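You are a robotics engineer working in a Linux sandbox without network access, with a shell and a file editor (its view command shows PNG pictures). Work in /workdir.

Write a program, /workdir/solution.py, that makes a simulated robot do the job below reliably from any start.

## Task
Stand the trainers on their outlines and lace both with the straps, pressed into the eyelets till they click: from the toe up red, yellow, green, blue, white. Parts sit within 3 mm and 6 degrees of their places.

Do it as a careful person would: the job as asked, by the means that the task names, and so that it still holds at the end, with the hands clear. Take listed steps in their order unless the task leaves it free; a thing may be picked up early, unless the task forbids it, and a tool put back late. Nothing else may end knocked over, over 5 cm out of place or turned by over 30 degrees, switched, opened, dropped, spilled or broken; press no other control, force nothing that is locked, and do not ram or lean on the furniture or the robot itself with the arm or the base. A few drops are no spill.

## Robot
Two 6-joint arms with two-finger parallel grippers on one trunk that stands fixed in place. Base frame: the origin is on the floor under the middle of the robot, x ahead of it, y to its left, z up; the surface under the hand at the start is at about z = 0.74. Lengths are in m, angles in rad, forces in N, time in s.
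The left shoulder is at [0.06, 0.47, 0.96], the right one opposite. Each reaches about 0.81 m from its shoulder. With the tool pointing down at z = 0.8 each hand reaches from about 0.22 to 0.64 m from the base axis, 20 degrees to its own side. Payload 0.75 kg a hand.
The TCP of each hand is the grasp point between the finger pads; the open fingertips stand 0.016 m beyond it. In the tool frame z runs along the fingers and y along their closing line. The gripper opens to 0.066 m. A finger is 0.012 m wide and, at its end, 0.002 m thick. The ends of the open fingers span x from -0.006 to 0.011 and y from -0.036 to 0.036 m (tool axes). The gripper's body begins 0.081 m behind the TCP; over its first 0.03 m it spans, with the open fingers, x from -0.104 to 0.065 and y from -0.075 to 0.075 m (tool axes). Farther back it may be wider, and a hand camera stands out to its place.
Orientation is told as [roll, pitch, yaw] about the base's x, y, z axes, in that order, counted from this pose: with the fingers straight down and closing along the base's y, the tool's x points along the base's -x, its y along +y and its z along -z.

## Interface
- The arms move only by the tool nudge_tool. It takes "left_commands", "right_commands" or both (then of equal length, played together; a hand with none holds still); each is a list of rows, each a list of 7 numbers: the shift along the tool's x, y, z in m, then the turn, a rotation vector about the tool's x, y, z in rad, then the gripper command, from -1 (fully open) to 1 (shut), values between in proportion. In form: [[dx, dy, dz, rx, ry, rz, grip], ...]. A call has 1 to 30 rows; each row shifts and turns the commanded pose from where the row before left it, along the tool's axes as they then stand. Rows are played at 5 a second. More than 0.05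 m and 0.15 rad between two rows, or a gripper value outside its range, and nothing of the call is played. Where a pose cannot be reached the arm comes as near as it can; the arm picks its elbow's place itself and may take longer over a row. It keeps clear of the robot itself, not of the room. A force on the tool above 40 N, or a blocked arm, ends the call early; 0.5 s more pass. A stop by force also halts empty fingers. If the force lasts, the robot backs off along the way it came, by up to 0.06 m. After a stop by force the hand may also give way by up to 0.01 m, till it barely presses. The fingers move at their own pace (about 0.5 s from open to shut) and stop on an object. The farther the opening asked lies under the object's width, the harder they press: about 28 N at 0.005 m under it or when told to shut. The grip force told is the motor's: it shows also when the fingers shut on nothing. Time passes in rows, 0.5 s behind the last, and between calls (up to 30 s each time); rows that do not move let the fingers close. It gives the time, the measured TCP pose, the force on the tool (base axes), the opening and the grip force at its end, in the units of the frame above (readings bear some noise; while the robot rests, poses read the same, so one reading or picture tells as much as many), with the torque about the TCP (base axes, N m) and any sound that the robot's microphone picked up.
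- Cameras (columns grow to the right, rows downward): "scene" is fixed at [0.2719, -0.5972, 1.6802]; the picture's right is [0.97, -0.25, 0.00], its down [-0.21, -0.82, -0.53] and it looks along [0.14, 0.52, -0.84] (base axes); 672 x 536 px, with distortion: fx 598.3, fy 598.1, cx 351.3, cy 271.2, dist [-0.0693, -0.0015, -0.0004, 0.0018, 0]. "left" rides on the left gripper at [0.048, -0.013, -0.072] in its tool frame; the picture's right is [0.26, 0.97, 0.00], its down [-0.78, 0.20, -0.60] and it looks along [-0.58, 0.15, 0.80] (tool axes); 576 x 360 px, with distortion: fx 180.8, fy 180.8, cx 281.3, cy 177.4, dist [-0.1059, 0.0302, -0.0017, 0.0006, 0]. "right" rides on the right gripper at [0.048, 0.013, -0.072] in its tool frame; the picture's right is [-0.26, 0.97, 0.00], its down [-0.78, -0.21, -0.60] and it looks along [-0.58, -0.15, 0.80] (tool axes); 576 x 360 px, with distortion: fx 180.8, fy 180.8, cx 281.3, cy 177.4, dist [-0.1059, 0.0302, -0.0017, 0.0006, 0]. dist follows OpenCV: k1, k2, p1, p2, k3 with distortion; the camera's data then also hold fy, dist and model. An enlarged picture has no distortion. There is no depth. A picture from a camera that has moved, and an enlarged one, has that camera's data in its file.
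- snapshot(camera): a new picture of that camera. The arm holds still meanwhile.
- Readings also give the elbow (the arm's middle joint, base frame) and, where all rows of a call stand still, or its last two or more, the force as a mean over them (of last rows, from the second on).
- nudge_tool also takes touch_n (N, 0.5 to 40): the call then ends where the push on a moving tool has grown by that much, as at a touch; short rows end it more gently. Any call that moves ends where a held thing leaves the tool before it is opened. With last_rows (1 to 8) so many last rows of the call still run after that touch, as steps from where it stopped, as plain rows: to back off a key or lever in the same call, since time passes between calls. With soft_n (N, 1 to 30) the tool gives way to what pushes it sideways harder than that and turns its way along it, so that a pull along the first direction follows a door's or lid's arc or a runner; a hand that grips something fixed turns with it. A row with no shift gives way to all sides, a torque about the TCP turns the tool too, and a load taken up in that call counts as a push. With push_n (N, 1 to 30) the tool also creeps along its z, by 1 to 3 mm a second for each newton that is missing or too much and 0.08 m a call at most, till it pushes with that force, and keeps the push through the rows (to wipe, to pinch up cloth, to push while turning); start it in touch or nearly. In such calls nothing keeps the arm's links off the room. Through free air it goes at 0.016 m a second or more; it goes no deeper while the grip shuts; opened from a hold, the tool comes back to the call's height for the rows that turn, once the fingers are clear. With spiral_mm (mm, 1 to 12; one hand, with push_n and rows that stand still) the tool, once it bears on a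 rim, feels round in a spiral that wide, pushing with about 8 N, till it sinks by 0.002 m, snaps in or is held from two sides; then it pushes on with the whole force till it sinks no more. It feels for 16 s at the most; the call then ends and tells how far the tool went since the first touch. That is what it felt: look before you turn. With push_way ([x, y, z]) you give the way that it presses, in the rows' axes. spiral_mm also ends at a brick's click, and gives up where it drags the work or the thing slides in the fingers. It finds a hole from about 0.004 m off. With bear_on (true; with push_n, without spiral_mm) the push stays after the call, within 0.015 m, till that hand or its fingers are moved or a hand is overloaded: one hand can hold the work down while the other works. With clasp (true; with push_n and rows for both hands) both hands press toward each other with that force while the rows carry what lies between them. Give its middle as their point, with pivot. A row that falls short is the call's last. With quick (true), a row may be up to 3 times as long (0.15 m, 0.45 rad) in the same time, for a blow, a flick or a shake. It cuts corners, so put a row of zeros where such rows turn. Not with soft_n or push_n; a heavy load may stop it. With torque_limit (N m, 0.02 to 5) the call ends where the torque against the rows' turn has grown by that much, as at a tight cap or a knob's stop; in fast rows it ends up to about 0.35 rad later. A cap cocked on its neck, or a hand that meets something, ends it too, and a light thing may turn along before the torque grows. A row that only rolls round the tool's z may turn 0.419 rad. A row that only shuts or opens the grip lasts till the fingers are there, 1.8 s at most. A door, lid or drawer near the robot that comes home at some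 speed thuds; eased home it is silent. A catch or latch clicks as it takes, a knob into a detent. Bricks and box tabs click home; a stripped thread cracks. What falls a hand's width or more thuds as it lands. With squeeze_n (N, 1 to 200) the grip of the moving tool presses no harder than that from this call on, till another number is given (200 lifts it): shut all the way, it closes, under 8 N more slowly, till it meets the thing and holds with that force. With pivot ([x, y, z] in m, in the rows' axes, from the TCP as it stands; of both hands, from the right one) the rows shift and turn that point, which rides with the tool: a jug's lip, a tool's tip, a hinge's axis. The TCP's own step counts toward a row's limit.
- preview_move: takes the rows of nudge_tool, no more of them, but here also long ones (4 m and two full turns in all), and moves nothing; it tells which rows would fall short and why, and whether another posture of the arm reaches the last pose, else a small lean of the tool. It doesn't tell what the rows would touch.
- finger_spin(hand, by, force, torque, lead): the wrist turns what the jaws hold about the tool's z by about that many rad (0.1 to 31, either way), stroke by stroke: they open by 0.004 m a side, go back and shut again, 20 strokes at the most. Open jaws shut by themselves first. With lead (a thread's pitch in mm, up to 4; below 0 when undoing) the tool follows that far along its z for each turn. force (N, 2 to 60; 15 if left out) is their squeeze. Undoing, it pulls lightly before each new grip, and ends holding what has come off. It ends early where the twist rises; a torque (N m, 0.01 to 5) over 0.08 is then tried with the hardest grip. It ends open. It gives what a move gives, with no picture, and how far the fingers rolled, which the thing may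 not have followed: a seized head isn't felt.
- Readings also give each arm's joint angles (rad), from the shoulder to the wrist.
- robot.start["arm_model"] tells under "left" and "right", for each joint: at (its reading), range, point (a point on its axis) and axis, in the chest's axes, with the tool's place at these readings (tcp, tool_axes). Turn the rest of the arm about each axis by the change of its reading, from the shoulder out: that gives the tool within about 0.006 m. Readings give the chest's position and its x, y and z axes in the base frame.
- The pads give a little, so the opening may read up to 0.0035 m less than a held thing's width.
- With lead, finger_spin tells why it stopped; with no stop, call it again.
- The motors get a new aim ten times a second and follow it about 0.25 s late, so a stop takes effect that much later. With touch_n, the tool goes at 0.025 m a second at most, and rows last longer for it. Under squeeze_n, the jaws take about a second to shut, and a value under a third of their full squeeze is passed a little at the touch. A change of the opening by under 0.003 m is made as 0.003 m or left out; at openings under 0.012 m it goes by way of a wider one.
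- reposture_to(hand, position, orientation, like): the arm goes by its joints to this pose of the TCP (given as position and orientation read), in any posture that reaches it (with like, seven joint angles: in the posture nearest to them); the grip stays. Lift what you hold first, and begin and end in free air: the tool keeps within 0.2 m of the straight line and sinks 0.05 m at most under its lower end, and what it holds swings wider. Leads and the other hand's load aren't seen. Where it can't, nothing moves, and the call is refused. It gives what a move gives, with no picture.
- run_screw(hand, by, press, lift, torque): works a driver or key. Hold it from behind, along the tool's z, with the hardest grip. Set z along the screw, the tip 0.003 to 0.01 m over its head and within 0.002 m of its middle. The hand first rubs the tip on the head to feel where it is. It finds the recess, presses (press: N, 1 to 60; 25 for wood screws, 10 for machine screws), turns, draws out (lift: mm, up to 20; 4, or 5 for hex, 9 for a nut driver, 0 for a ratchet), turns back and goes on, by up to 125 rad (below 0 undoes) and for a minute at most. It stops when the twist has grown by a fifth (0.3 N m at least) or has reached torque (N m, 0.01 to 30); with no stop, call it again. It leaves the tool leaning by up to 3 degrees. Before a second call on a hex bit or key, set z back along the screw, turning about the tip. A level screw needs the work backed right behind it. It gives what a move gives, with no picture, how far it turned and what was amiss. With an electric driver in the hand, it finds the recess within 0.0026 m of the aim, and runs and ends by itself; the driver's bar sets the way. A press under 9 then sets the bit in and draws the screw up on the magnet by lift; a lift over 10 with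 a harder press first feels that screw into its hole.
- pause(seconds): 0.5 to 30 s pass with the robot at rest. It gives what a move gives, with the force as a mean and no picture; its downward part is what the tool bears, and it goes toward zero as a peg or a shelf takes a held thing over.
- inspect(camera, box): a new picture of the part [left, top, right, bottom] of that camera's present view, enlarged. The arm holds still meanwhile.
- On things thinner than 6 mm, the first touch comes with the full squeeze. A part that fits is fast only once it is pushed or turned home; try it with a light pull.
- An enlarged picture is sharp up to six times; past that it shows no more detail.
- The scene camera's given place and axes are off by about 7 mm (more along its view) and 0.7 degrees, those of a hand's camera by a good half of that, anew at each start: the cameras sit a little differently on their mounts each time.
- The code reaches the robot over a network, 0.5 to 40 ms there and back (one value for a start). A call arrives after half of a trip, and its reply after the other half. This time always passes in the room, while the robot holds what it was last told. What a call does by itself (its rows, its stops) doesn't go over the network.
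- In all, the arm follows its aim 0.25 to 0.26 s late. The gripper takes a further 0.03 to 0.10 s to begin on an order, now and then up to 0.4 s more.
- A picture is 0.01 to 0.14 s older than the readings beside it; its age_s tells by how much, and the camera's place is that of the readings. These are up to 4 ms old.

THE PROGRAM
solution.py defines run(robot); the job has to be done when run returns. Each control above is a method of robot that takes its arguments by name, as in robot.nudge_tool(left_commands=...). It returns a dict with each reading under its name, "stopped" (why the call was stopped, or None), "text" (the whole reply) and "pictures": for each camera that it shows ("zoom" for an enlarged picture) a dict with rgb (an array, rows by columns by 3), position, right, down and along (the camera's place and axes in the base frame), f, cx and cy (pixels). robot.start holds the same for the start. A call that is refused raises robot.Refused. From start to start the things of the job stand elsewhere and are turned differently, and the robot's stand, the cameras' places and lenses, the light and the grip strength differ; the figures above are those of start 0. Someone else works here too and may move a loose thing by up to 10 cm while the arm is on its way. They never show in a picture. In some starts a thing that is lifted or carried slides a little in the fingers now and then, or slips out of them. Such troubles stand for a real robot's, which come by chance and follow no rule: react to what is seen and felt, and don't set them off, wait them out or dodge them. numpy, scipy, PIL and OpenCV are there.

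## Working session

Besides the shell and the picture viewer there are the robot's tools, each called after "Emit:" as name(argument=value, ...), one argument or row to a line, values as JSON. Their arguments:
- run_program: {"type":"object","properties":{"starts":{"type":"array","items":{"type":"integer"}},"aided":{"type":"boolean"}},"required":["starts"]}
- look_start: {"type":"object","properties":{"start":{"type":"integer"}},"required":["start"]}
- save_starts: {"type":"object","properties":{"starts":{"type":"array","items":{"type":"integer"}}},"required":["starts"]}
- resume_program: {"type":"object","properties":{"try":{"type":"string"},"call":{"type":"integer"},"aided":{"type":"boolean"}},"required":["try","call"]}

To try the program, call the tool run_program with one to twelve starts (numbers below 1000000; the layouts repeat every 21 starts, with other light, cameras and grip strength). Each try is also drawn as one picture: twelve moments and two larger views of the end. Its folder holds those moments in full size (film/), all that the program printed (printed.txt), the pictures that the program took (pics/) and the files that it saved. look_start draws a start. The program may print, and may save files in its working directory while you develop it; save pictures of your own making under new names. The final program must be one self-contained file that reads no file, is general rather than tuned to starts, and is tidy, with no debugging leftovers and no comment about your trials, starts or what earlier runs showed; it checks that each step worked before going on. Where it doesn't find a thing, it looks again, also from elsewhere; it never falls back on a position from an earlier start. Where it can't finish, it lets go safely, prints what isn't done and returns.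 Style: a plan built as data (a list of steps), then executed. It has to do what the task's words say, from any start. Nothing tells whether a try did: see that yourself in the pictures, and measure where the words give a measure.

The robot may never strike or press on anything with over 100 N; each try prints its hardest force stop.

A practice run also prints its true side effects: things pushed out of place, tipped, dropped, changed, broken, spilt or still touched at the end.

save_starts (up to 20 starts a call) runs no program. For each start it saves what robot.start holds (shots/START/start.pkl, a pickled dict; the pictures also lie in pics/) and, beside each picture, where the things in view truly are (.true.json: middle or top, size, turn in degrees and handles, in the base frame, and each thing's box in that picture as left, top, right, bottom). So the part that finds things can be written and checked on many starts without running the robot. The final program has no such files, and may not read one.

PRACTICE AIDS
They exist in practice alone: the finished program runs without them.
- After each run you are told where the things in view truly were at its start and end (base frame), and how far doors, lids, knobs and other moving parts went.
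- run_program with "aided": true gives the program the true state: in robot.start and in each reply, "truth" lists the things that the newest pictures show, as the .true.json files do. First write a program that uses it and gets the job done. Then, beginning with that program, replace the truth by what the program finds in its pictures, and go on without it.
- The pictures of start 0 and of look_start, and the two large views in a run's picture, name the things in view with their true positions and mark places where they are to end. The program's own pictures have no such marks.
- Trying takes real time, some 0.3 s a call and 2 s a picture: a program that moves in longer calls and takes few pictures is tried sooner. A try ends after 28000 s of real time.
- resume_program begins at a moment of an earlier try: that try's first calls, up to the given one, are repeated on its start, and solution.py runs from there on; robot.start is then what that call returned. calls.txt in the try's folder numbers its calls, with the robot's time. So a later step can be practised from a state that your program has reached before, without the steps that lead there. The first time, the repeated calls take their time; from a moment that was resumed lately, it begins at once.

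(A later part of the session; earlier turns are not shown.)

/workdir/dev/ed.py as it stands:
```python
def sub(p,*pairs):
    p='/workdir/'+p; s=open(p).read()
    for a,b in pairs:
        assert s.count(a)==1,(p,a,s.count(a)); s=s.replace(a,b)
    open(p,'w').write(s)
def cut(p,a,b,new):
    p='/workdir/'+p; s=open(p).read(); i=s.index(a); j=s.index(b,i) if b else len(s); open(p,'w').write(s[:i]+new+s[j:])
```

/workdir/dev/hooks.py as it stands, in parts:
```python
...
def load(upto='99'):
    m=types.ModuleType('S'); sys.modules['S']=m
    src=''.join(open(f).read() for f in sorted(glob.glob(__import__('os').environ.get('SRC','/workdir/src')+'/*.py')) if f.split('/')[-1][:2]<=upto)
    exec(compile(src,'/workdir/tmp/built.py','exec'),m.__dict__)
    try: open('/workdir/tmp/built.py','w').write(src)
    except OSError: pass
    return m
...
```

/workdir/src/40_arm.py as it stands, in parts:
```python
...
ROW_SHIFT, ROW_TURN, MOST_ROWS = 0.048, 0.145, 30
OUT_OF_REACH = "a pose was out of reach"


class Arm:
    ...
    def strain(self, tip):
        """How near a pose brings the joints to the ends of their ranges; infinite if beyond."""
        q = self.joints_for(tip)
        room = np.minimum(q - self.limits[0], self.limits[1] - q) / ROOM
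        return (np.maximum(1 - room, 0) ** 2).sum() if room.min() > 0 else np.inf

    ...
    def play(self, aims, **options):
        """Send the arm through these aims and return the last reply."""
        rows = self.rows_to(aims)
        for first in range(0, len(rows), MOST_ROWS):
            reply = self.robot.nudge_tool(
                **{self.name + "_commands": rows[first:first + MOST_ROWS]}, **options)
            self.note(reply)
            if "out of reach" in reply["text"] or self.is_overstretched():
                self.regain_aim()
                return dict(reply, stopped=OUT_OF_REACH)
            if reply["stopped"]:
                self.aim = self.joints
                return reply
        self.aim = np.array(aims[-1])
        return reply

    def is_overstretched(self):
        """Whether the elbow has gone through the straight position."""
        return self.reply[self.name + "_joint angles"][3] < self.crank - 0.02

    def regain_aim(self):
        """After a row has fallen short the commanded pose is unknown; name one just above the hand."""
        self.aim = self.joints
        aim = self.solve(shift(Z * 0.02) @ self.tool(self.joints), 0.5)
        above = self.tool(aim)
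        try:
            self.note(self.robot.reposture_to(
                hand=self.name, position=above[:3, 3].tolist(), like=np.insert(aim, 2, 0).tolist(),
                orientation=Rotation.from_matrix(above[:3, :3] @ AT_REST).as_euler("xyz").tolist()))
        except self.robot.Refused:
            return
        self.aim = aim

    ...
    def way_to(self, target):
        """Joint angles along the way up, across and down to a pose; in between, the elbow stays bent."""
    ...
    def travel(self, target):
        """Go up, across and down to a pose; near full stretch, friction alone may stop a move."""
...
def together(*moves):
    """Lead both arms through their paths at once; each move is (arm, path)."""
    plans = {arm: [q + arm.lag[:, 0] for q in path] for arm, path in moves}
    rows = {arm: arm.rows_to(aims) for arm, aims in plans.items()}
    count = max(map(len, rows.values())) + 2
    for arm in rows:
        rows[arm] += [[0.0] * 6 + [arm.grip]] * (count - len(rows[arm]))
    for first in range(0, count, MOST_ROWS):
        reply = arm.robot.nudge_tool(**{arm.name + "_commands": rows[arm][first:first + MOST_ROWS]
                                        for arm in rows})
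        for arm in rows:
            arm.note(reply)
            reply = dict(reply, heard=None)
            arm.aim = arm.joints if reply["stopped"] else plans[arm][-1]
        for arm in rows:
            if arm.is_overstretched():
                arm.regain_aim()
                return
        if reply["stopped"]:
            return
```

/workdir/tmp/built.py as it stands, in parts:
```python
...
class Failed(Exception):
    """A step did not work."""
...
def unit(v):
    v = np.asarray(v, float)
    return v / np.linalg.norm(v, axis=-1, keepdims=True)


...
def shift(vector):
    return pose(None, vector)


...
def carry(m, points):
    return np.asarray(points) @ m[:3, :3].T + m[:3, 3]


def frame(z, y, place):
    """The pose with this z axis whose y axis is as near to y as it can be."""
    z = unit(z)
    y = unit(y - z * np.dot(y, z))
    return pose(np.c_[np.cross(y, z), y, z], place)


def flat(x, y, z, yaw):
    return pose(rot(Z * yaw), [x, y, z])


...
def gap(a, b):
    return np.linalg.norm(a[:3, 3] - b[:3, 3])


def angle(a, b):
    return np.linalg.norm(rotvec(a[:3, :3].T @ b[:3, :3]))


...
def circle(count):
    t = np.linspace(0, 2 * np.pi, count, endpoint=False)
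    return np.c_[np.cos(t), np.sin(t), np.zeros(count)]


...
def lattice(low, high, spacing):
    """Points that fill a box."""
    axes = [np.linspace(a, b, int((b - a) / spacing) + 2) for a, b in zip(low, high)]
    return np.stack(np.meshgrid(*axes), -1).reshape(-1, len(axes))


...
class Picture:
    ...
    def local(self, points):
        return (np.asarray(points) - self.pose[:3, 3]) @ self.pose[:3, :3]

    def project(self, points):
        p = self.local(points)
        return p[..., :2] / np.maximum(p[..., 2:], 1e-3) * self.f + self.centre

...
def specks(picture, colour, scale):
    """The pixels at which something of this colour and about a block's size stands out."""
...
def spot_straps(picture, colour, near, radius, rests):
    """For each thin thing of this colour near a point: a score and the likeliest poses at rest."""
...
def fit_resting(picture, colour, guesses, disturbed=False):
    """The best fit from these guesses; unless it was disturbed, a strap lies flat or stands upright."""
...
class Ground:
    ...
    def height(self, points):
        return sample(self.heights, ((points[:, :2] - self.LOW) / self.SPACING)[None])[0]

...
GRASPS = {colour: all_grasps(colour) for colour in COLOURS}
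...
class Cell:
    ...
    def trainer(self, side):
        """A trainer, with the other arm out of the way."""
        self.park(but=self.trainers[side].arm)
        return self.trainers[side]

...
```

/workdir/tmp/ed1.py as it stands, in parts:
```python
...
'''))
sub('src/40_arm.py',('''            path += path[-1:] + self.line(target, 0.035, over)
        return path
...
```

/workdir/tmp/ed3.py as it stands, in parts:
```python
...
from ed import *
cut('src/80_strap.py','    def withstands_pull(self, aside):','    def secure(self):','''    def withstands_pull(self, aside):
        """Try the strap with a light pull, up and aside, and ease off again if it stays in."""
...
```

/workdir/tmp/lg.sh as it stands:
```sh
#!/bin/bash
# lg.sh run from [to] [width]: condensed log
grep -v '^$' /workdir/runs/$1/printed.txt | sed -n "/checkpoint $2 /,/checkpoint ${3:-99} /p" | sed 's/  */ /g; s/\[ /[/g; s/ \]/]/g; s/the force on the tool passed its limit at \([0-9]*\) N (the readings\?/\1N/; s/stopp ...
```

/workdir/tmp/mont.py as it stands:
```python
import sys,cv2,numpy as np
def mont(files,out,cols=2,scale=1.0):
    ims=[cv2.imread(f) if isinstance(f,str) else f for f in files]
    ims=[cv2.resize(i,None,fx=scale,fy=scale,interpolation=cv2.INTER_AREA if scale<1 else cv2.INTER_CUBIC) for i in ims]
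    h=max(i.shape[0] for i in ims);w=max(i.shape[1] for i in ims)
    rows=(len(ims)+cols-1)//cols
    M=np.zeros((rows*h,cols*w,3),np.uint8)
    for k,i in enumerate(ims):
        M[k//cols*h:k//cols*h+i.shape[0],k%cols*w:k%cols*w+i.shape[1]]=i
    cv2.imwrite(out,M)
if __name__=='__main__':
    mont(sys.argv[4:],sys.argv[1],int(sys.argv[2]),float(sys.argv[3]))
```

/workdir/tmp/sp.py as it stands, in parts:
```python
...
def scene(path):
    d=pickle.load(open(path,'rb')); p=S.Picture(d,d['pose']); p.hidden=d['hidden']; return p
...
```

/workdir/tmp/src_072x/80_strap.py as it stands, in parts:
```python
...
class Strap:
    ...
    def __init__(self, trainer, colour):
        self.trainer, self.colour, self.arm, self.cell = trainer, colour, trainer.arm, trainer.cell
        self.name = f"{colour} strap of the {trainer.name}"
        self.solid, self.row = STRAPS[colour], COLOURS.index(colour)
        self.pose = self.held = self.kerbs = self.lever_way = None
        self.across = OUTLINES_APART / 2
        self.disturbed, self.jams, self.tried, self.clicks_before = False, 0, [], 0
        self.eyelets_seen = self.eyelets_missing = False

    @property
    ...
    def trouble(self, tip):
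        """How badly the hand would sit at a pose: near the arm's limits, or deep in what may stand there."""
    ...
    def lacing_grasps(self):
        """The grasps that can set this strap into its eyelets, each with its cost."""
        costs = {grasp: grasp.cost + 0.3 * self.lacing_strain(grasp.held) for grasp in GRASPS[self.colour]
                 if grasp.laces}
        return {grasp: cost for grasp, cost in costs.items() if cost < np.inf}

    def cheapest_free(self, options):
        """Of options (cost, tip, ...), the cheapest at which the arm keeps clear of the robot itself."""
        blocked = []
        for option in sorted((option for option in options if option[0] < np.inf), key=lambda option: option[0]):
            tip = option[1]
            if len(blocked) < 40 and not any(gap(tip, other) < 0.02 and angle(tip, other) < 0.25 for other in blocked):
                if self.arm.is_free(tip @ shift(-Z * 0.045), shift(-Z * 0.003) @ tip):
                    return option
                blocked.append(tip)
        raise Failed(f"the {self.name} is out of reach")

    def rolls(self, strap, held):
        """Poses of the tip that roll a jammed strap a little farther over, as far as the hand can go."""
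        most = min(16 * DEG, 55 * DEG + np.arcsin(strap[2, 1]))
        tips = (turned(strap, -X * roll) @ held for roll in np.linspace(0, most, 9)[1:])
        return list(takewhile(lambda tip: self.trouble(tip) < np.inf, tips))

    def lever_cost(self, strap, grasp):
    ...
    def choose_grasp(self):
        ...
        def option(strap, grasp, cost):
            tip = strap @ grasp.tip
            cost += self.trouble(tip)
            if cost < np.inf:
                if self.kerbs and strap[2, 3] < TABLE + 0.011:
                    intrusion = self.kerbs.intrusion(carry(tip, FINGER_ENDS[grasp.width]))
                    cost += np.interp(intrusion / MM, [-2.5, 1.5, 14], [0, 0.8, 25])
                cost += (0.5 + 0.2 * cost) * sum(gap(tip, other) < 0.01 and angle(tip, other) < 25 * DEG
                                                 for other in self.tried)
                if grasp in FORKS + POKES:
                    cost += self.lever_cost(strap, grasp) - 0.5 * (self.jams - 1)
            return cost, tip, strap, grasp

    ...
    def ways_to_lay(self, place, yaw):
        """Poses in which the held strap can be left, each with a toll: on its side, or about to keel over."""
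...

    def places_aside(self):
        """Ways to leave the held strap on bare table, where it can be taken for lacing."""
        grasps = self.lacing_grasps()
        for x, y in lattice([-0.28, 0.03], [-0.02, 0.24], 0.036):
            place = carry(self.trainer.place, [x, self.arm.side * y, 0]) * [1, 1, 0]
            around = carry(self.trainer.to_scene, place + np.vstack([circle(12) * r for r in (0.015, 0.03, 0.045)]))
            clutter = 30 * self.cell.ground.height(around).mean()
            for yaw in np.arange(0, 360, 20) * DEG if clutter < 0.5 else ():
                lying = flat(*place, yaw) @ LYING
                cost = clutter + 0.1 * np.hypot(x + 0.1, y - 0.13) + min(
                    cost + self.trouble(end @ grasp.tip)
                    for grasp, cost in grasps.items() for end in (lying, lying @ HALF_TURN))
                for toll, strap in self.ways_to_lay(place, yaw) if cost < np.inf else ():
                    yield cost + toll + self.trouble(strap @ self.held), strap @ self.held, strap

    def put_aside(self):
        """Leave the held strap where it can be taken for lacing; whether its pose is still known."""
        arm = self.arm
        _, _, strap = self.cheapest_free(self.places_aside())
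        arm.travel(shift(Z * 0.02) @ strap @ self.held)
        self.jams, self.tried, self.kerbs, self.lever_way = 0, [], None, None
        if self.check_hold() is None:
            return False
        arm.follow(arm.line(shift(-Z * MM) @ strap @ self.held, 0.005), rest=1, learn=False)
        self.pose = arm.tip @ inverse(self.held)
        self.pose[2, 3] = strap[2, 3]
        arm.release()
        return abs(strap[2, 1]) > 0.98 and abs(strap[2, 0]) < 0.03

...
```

```bash
cd /workdir; python3 - <<'E'
import sys; sys.path.insert(0,'dev')
from ed import *
sub('src/40_arm.py',
('''            if "out of reach" in reply["text"] or self.is_overstretched():
                self.regain_aim()
                return dict(reply, stopped=OUT_OF_REACH)''','''            if self.has_lost_aim():
                self.regain_aim()
                return dict(reply, stopped="a pose was out of reach")'''),
('OUT_OF_REACH = "a pose was out of reach"\n',''),
('''    def is_overstretched(self):
        """Whether the elbow has gone through the straight position."""
        return self.reply[self.name + "_joint angles"][3] < self.crank - 0.02
''','''    def has_lost_aim(self):
        """Whether a row has fallen short, or the elbow has gone through the straight position."""
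        return "out of reach" in self.reply["text"] or self.reply[self.name + "_joint angles"][3] < self.crank - 0.02
'''),
('''"""After a row has fallen short the commanded pose is unknown; name one just above the hand."""''','''"""Name the commanded pose anew: just above the hand, with the elbow bent."""'''),
('''        for arm in rows:
            if arm.is_overstretched():
                arm.regain_aim()
                return
''','''        if any(arm.has_lost_aim() for arm in rows):
            for arm in rows:
                arm.regain_aim()
            return
'''))
cut('src/80_strap.py','    def cheapest_free','    def rolls','''    def cheapest_free(self, options):
        """Of options (cost, tips, ...), the cheapest at whose tips the arm keeps clear of the robot itself."""
        def is_free(tip):
            if len(blocked) > 40 or any(gap(tip, other) < 0.02 and angle(tip, other) < 0.25 for other in blocked):
                return False
            if self.arm.is_free(tip @ shift(-Z * 0.045), shift(-Z * 0.003) @ tip):
                return True
            blocked.append(tip)
            return False

        blocked = []
        for option in sorted((option for option in options if option[0] < np.inf), key=lambda option: option[0]):
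            if all(map(is_free, option[1])):
                return option
        raise Failed(f"the {self.name} is out of reach")

''')
cut('src/80_strap.py','    def places_aside','    def put_aside','''    def places_aside(self):
        """Ways to leave the held strap on bare table, where it can be taken for lacing even if it rolls a little."""
        grasps = self.lacing_grasps()
        for x, y in lattice([-0.28, 0.03], [-0.02, 0.24], 0.036):
            place = carry(self.trainer.place, [x, self.arm.side * y, 0]) * [1, 1, 0]
            around = carry(self.trainer.to_scene, place + np.vstack([circle(12) * r for r in (0.015, 0.03, 0.045)]))
            clutter = 30 * self.cell.ground.height(around).mean()
            used = sum(np.linalg.norm(place - other) < 0.05 for other in self.laid)
            for yaw in np.arange(0, 360, 20) * DEG if clutter < 0.5 else ():
                lying = flat(*place, yaw) @ LYING
                cost, again = min(((cost + self.trouble(end @ grasp.tip), end @ grasp.tip)
                                   for grasp, cost in grasps.items() for end in (lying, lying @ HALF_TURN)),
                                  key=lambda entry: entry[0])
                cost += clutter + 0.1 * np.hypot(x + 0.1, y - 0.13) + 0.2 * used
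                for toll, strap in self.ways_to_lay(place, yaw) if cost < np.inf else ():
                    tips = [shift(-0.015 * unit(place)) @ again, strap @ self.held]
                    yield cost + toll + self.trouble(tips[1]), tips, strap

''')
sub('src/80_strap.py',
('return cost, tip, strap, grasp','return cost, [tip], strap, grasp'),
('''        self.disturbed, self.jams, self.tried, self.clicks_before = False, 0, [], 0
        self.eyelets_seen = self.eyelets_missing = False
''','''        self.jams, self.clicks_before, self.tried, self.laid = 0, 0, [], []
        self.disturbed = self.eyelets_seen = self.eyelets_missing = False
'''),
('''        arm.travel(shift(Z * 0.02) @ strap @ self.held)
''','''        arm.travel(shift(Z * 0.02) @ strap @ self.held)
        self.laid.append(strap[:3, 3] * [1, 1, 0])
'''))
E
bash tmp/lg.sh 072_start97 7 99 150 | grep -v "track\|ease\|is_free\|check_hold" | head -50; cat tmp/choose4.py
```

```text
== checkpoint 7 call 136 t 130.6 survey
127s scene_hints red strap of the left trainer [[(0.706), (-0.401)]]
138s confirm True sup 0.95/148 [0.713 -0.392 0.744] yaw106 up[0.96 0.27 -0.]
 grasp S-pin slant105 lean0 flip-1 askew15 trouble 0.25 kerb -50.0 jams 0
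151s pinch True w6.4
153s lift True w6.4
170s put_aside False [0.291 -0.241 0.751] yaw-120 up[-0.7 0.41 -0.58]
174s confirm True sup 0.97/164 [0.296 -0.244 0.745] yaw-128 up[-0.79 0.62 0.01]
 grasp S-ends slant78 lean0 flip1 askew0 trouble 0.00 kerb -50.0 jams 0
187s pinch False w0.0
194s confirm True sup 0.92/155 [0.296 -0.244 0.744] yaw-127 up[-0.8 0.6 0.01]
 grasp S-ends slant66 lean0 flip-1 askew10 trouble 0.00 kerb -50.0 jams 0
205s note right stop r1 40N F [1.6 1.2 -1.8]
206s pinch True w15.0
208s lift True w15.0
216s put_aside True [0.287 -0.243 0.744] yaw-121 up[-0.86 0.51 0.]
 grasp S-ends slant78 lean0 flip-1 askew0 trouble 0.00 kerb -99.0 jams 0
222s pinch True w15.0
224s lift True w14.7
232s put_aside True [0.286 -0.241 0.744] yaw-120 up[-0.86 0.5 0.]
 grasp S-ends slant78 lean0 flip-1 askew0 trouble 0.00 kerb -99.0 jams 0
239s pinch True w14.7
241s lift True w14.7
249s put_aside True [0.288 -0.241 0.744] yaw-120 up[-0.87 0.5 -0.01]
 grasp S-ends slant78 lean0 flip-1 askew0 trouble 0.00 kerb -99.0 jams 0
256s pinch True w14.7
258s lift True w14.7
265s put_aside True [0.289 -0.242 0.744] yaw-120 up[-0.86 0.51 0.]
 grasp S-ends slant78 lean0 flip-1 askew0 trouble 0.00 kerb -99.0 jams 0
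272s pinch True w14.7
274s lift True w14.7
282s put_aside True [0.288 -0.241 0.744] yaw-120 up[-0.87 0.5 -0.]
 grasp S-ends slant78 lean0 flip-1 askew0 trouble 0.00 kerb -99.0 jams 0
289s pinch True w14.7
291s lift True w14.7
298s put_aside True [0.288 -0.242 0.744] yaw-120 up[-0.87 0.5 -0.]
 grasp S-ends slant78 lean0 flip-1 askew0 trouble 0.00 kerb -99.0 jams 0
307s pinch True w15.0
308s lift True w14.7
317s put_aside True [0.287 -0.241 0.744] yaw-120 up[-0.87 0.5 -0.]
 grasp S-ends slant78 lean0 flip-1 askew0 trouble 0.00 kerb -99.0 jams 0
325s pinch True w14.7
327s lift True w14.7
334s put_aside True [0.287 -0.241 0.744] yaw-120 up[-0.86 0.5 0.]
 grasp S-ends slant78 lean0 flip-1 askew0 trouble 0.00 kerb -99.0 jams 0
341s pinch True w14.7
343s lift True w14.7
351s put_aside True [0.287 -0.242 0.744] yaw-120 up[-0.86 0.51 -0.]
 grasp S-ends slant78 lean0 flip-1 askew0 trouble 0.00 kerb -99.0 jams 0
358s note right stop r1 41N F [1.4 1.8 0.3]
"""show the options at the first jammed choose_grasp of replayed steps: run:ck ..."""
import sys; args=sys.argv[1:]
exec(open('/workdir/tmp/replay.py').read().split('for run in')[0])
import io,contextlib
out=[];old=S.Strap.cheapest_free
def cf(s,options):
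    if not s.jams: return old(s,options)
    o=sorted(options,key=lambda x:x[0])
    for c,tip,st,g in o[:3]:
        out.append(f'  {c:.2f} {gname(S,g)} y{st[:2,1].round(1)} trouble '+' '.join(f'{s.trouble(S.turned(st,-S.X*r*S.DEG)@g.tip):.1f}' for r in (0,16,30,40))+f' rolls {len(s.rolls(st,g.tip))}')
    raise Done
S.Strap.cheapest_free=cf
for a in args:
    run,ck=a.split(':'); R=read_rec(run); f=glob.glob(f'/workdir/runs/{run}/ck{int(ck):02d}*pkl')[0]
    c,k=pickle.load(open(f,'rb')); attach(c,Rep(R,int(f.split('call')[1].split('_')[0]))); out.append(f'{run} {S.PLAN[k]}')
    with contextlib.redirect_stdout(io.StringIO()):
        try: S.carry_out(c,*S.PLAN[k])
        except Done: pass
print('\n'.join(out))
```

```bash
cd /workdir; cat tmp/b1.txt; cat tmp/bench.py; cat tmp/benchh.py
```

```text
060_start30 L 9  9 1
062_start55 L 13  2 0
062_start59 L 17  3 0
062_start96 L 12  9 0
[49  1  1  1  0  0  0  0  0  2] 1.80 s each
"""rank of the true strap among the scene hints, from recorded checkpoints: bench.py colours"""
import sys,os,json,time; sys.path.insert(0,'/workdir/dev')
os.makedirs('/workdir/tmp/rp',exist_ok=True); os.chdir('/workdir/tmp/rp')
from hooks import *
S=load()
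def truth(layout):
    out=[]
    for f in glob.glob(f'/workdir/shots/{layout}/pics/*.true.json'):
        d=json.load(open(f)); out+=d if isinstance(d,list) else d['things']
    return [(t['name'].split()[0],np.array(t['centre'])) for t in out if 'strap' in t['name']]
colours=sys.argv[1].split(','); tot=[]; t0=time.time()
for f in sorted(glob.glob('/workdir/runs/06[02]*/ck07*pkl')+glob.glob('/workdir/runs/072*/ck07*pkl')+glob.glob('/workdir/runs/08*/ck07*pkl')):
    c,k=pickle.load(open(f,'rb')); c.scene.layers={}; st=int(f.split('/')[3].split('start')[1]); T=truth(st%21); line=''
    for (side,col),s in c.straps.items():
        if col not in colours: continue
        true=[p for n,p in T if n==col and (p[1]>0)==(side=='right')]
        if not true: line+=' ?'; continue
        tp=np.array([.5597,(.0378 if side=='right' else -.0976)+(.05 if st%21==7 else 0)]); want=true[0][:2]+s.trainer.place[:2,3]-tp
        h=s.scene_hints(False); d=[np.hypot(*(p[:2]-want)) for p in h]
        r=next((i for i,x in enumerate(d) if x<.03),9); tot.append(r); line+=f' {r}'
    if set(line.split())-{'0','?'}: print(f.split('/')[3],'L',st%21,line)
print(np.bincount(tot),f'{(time.time()-t0)/len(tot):.2f} s each')
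import sys,os,time; sys.path.insert(0,'/workdir/dev')
from hooks import *
S=load(); tot=[]; t0=time.time(); line=''
for run,ck,pic,near,rad,p in pickle.load(open('/workdir/tmp/hand_white.pkl','rb')):
    r=S.spot_straps(pic,'white',near,rad,S.RESTS)
    k=next((i for i,(sc,g) in enumerate(r[:9]) if S.gap(g[0],p)<.03 and S.fit_resting(pic,'white',g).support>.45),9); tot.append(k)
    if k: line+=f' {run[:3]}:{run[9:]}/{ck}/{rad:.2f}={k}'
print(line); print(np.bincount(tot),f'{(time.time()-t0)/len(tot):.2f}')
```

```bash
cd /workdir; cat > tmp/spot3.py <<'E'
import sys,os,time; sys.path.insert(0,'/workdir/dev')
from hooks import *
S=load(); tiles=[]
for run,ck,pic,near,rad,p in pickle.load(open('/workdir/tmp/hand_white.pkl','rb')):
    r=S.spot_straps(pic,'white',near,rad,S.RESTS)
    k=next((i for i,(sc,g) in enumerate(r[:9]) if S.gap(g[0],p)<.03 and S.fit_resting(pic,'white',g).support>.45),9)
    if k==9 and len(tiles)<6 and (not run.endswith('40') or len(tiles)<6):
        im=pic.rgb[...,::-1].copy(); u=pic.project(p[:3,3]).astype(int); cv2.circle(im,tuple(u),40,(0,0,255),1)
        scale=pic.f/max(pic.local(near)[2],.05)
        for q in S.specks(pic,'white',scale): cv2.circle(im,tuple(int(x) for x in q),3,(0,255,0),1)
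        for i,(sc,g) in enumerate(r[:4]): cv2.putText(im,f'{i}:{sc:.2f}',tuple(pic.project(g[0][:3,3]).astype(int)+8),0,.4,(255,0,0),1)
        cv2.putText(im,f'{run} {scale/1000:.2f}px/mm',(5,15),0,.5,(0,0,255),1); tiles.append(im)
cv2.imwrite('/workdir/tmp/m.png',np.vstack([np.hstack(tiles[i:i+2]) for i in range(0,6,2)]))
E
python3 tmp/spot3.py
```

```text
(no output)
```

View /workdir/tmp/m.png

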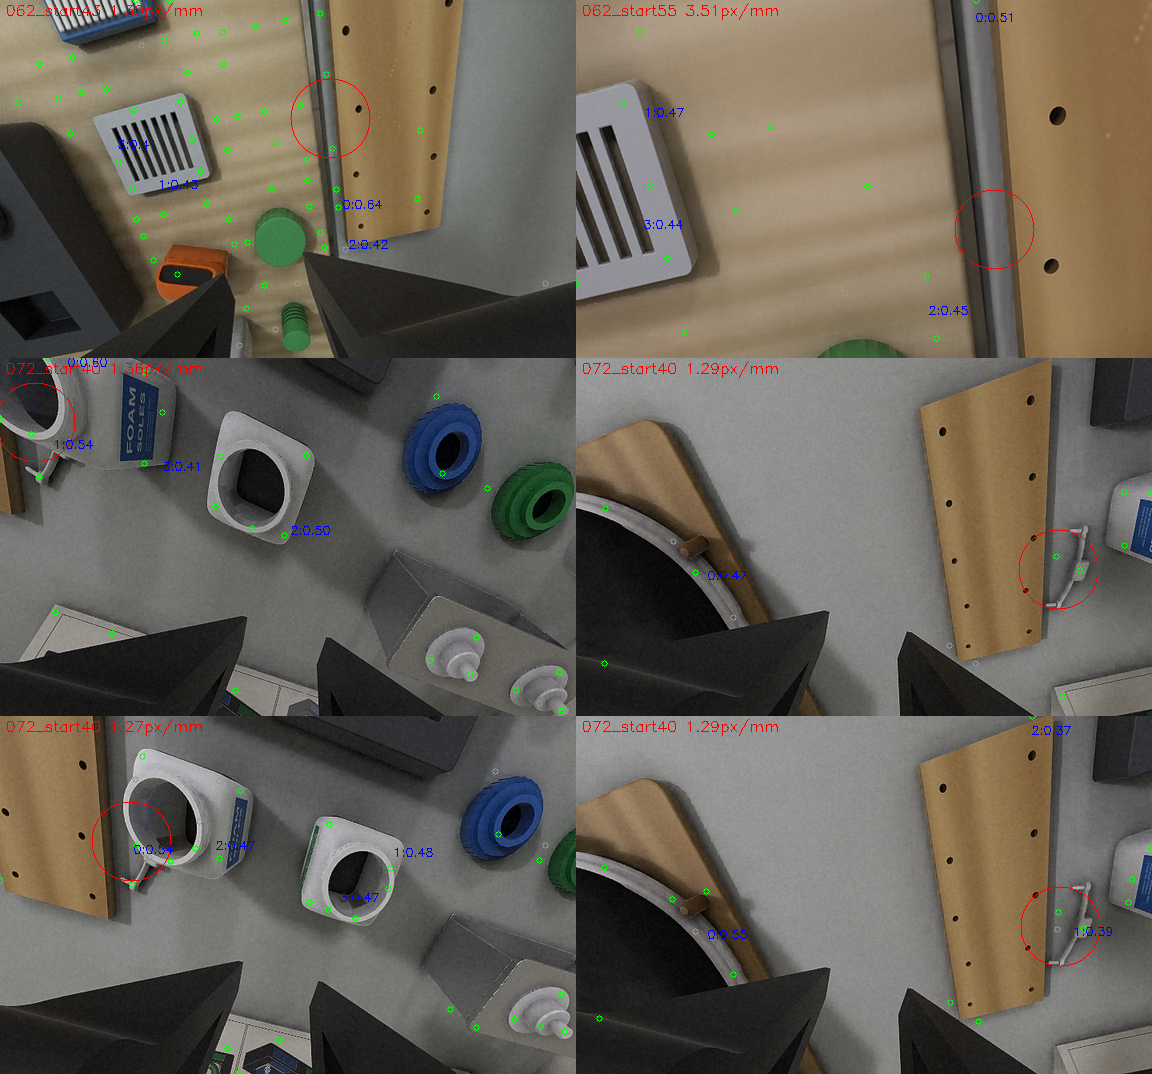

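```bash
cd /workdir; cat > tmp/spot4.py <<'E'
import sys,os,time; sys.path.insert(0,'/workdir/dev')
from hooks import *
S=load(); tiles=[]
for run,ck,pic,near,rad,p in pickle.load(open('/workdir/tmp/hand_white.pkl','rb')):
    if not run.endswith('40'): continue
    r=S.spot_straps(pic,'white',near,rad+.04,S.RESTS)
    print(near.round(2),round(np.hypot(*(near-p[:3,3])[:2]),3),[(i,round(float(sc),2),round(S.gap(g[0],p),3),round(S.fit_resting(pic,'white',g).support,2)) for i,(sc,g) in enumerate(r[:9]) if S.gap(g[0],p)<.05])
E
python3 tmp/spot4.py; bash tmp/lg.sh 072_start40 16 99 120 | head -40
```

```text
[ 0.32 -0.24  0.74] 0.061 [(0, 0.99, np.float64(0.001), np.float64(0.9)), (1, 0.35, np.float64(0.037), np.float64(0.26))]
[0.55 0.54 0.75] 0.17 [(0, 0.65, np.float64(0.025), np.float64(0.4)), (1, 0.6, np.float64(0.044), np.float64(0.46)), (2, 0.54, np.float64(0.016), np.float64(0.45))]
[0.49 0.38 0.74] 0.072 [(0, 0.87, np.float64(0.007), np.float64(0.91))]
[0.49 0.22 0.74] 0.163 [(0, 0.91, np.float64(0.007), np.float64(0.63)), (1, 0.54, np.float64(0.038), np.float64(0.32))]
[0.56 0.49 0.75] 0.119 [(1, 0.54, np.float64(0.005), np.float64(0.28)), (5, 0.44, np.float64(0.05), np.float64(0.36))]
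[0.49 0.38 0.74] 0.072 [(0, 0.91, np.float64(0.007), np.float64(0.86))]
[0.49 0.22 0.74] 0.163 [(0, 0.89, np.float64(0.007), np.float64(0.54)), (2, 0.49, np.float64(0.039), np.float64(0.34))]
[0.49 0.38 0.74] 0.072 [(0, 0.88, np.float64(0.007), np.float64(0.82))]
[0.49 0.22 0.74] 0.163 [(0, 0.89, np.float64(0.007), np.float64(0.6)), (1, 0.54, np.float64(0.037), np.float64(0.34))]
[0.56 0.49 0.75] 0.119 [(1, 0.55, np.float64(0.027), np.float64(0.3))]
[0.49 0.38 0.74] 0.072 [(0, 0.93, np.float64(0.007), np.float64(0.84))]
[0.49 0.22 0.74] 0.163 [(0, 0.9, np.float64(0.007), np.float64(0.59)), (1, 0.55, np.float64(0.037), np.float64(0.3))]
[0.55 0.54 0.75] 0.17 [(0, 0.71, np.float64(0.044), np.float64(0.4)), (4, 0.5, np.float64(0.012), np.float64(0.44))]
[0.49 0.38 0.74] 0.072 [(0, 0.89, np.float64(0.007), np.float64(0.84))]
[0.49 0.22 0.74] 0.163 [(0, 0.89, np.float64(0.007), np.float64(0.57)), (2, 0.51, np.float64(0.039), np.float64(0.37))]
[0.55 0.54 0.75] 0.17 [(0, 0.71, np.float64(0.044), np.float64(0.43)), (2, 0.52, np.float64(0.01), np.float64(0.49)), (6, 0.38, np.float64(0.027), np.float64(0.19)), (8, 0.34, np.float64(0.027), np.float64(0.27))]
[0.49 0.38 0.74] 0.072 [(0, 0.91, np.float64(0.006), np.float64(0.84))]
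[0.49 0.22 0.74] 0.163 [(0, 0.93, np.float64(0.007), np.float64(0.57)), (2, 0.44, np.float64(0.047), np.float64(0.24))]
== checkpoint 16 call 639 t 736.4 lace left white
741s scene_hints white strap of the right trainer [[(0.077), (0.282)], [(0.686), (0.436)], [(0.532), (0.653)], [(0.552),
746s confirm False sup 0.03/1 [0.084 0.125 0.754] yaw75 up[0. 0. 1.]
746s confirm False sup 0.00/0 [0.225 0.214 0.754] yaw135 up[0. 0. 1.]
746s seek_near False [0.077 0.282 0.756]
749s scene_hints white strap of the right trainer [[(0.686), (0.447)], [(0.552), (0.536)], [(0.532), (0.655)], [(0.56), 
764s confirm False sup 0.04/6 [0.692 0.49 0.754] yaw158 up[0. 0. 1.]
764s confirm False sup 0.25/38 [0.683 0.428 0.754] yaw82 up[0. 0. 1.]
764s confirm False sup 0.38/28 [0.725 0.487 0.754] yaw0 up[0. 0. 1.]
764s confirm False sup 0.33/36 [0.684 0.382 0.754] yaw82 up[0. 0. 1.]
764s confirm False sup 0.15/24 [0.759 0.545 0.754] yaw53 up[0. 0. 1.]
764s confirm False sup 0.26/45 [0.741 0.503 0.744] yaw40 up[0.64 -0.77 0.]
764s confirm False sup 0.10/6 [0.691 0.491 0.754] yaw158 up[0. 0. 1.]
764s confirm False sup 0.29/12 [0.765 0.578 0.754] yaw82 up[0. 0. 1.]
764s seek_near False [0.686 0.447 0.755]
768s confirm False sup 0.32/25 [0.529 0.48 0.754] yaw0 up[0. 0. 1.]
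768s confirm False sup 0.16/24 [0.553 0.527 0.754] yaw112 up[0. 0. 1.]
768s confirm False sup 0.09/14 [0.581 0.541 0.744] yaw-144 up[-0.59 0.81 0.]
768s confirm False sup 0.34/26 [0.56 0.387 0.754] yaw158 up[0. 0. 1.]
768s confirm False sup 0.37/15 [0.608 0.638 0.754] yaw53 up[0. 0. 1.]
768s confirm False sup 0.24/17 [0.554 0.509 0.744] yaw112 up[0.93 0.37 0.]
768s confirm False sup 0.23/12 [0.512 0.416 0.744] yaw-168 up[-0.21 0.98 0.]
768s seek_near False [0.552 0.536 0.746]
772s confirm False sup 0.23/19 [0.595 0.669 0.744] yaw-128 up[-0.79 0.62 0.]
772s confirm False sup 0.16/13 [0.475 0.708 0.754] yaw112 up[0. 0. 1.]
772s confirm False sup 0.11/18 [0.518 0.619 0.754] yaw0 up[0. 0. 1.]
772s confirm False sup 0.15/21 [0.556 0.616 0.754] yaw165 up[0. 0. 1.]
772s confirm False sup 0.23/22 [0.702 0.713 0.744] yaw-56 up[-0.83 -0.56 0.]
772s confirm False sup 0.13/7 [0.515 0.789 0.744] yaw160 up[0.34 0.94 0.]
772s confirm False sup 0.17/9 [0.594 0.65 0.744] yaw80 up[0.98 -0.17 0.]
772s confirm False sup 0.26/17 [0.583 0.61 0.754] yaw172 up[0. 0. 1.]
772s seek_near False [0.532 0.655 0.755]
778s confirm False sup 0.29/14 [0.796 0.195 0.754] yaw7 up[0. 0. 1.]
778s confirm False sup 0.30/16 [0.743 0.096 0.754] yaw68 up[0. 0. 1.]
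778s confirm False sup 0.36/21 [0.73 0.384 0.744] yaw24 up[0.41 -0.91 0.]
778s seek_near False [0.681 0.231 0.741]
781s confirm False sup 0.34/15 [0.779 0.369 0.754] yaw158 up[0. 0. 1.]
781s confirm False sup 0.36/51 [0.686 0.407 0.754] yaw98 up[0. 0. 1.]
781s confirm False sup 0.16/5 [0.725 0.488 0.754] yaw53 up[0. 0. 1.]
781s confirm False sup 0.35/18 [0.683 0.447 0.754] yaw98 up[0. 0. 1.]
```

```bash
cd /workdir; cat > tmp/smoke.py <<'E'
import sys,os,time; sys.path.insert(0,'/workdir/dev')
from hooks import *
S=load()
c,k=pickle.load(open(glob.glob('/workdir/runs/072_start97/ck07*')[0],'rb')); c.scene.layers={}
class R:
    def preview_move(s,**k): return dict(text='')
for a in c.arms.values(): a.robot=R()
s=c.straps['left','red']; s.laid=[]; s.held=S.GRASPS['red'][60].held
for i in range(3):
    t=time.time(); o=s.cheapest_free(s.places_aside()); print(o[0],o[2][:3,3],time.time()-t); s.laid.append(o[2][:3,3]*[1,1,0])
a=s.arm; far=S.frame(-S.Z,S.Y,[.69,-.4,.745]); print(a.strain(far),a.crank); print(np.array(a.way_to(far))[:,2].round(2)); print(a.has_lost_aim())
E
python3 tmp/smoke.py; cat solution.py
```

```text
0.08680969470611145 [ 0.287  -0.2423  0.7445] 0.8913710117340088
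0.11756211647170178 [ 0.2879 -0.1373  0.7445] 0.912492036819458
0.28680969470611145 [ 0.287  -0.2423  0.7445] 1.26491379737854
inf 0.19589177329358246
[2.26 2.18 2.1  2.02 1.93 1.85 1.77 1.68 1.6  1.52 1.44 1.35 1.27 1.19 1.11 1.02 0.94 0.86 0.77 0.69 0.61 0.55 0.55 0.55 0.55 0.55 0.55 0.54 0.48 0.42 0.36 0.3 ]
False
import sys; sys.path.insert(0,'/workdir/dev'); import e6
def run(robot): e6.run(robot)
```

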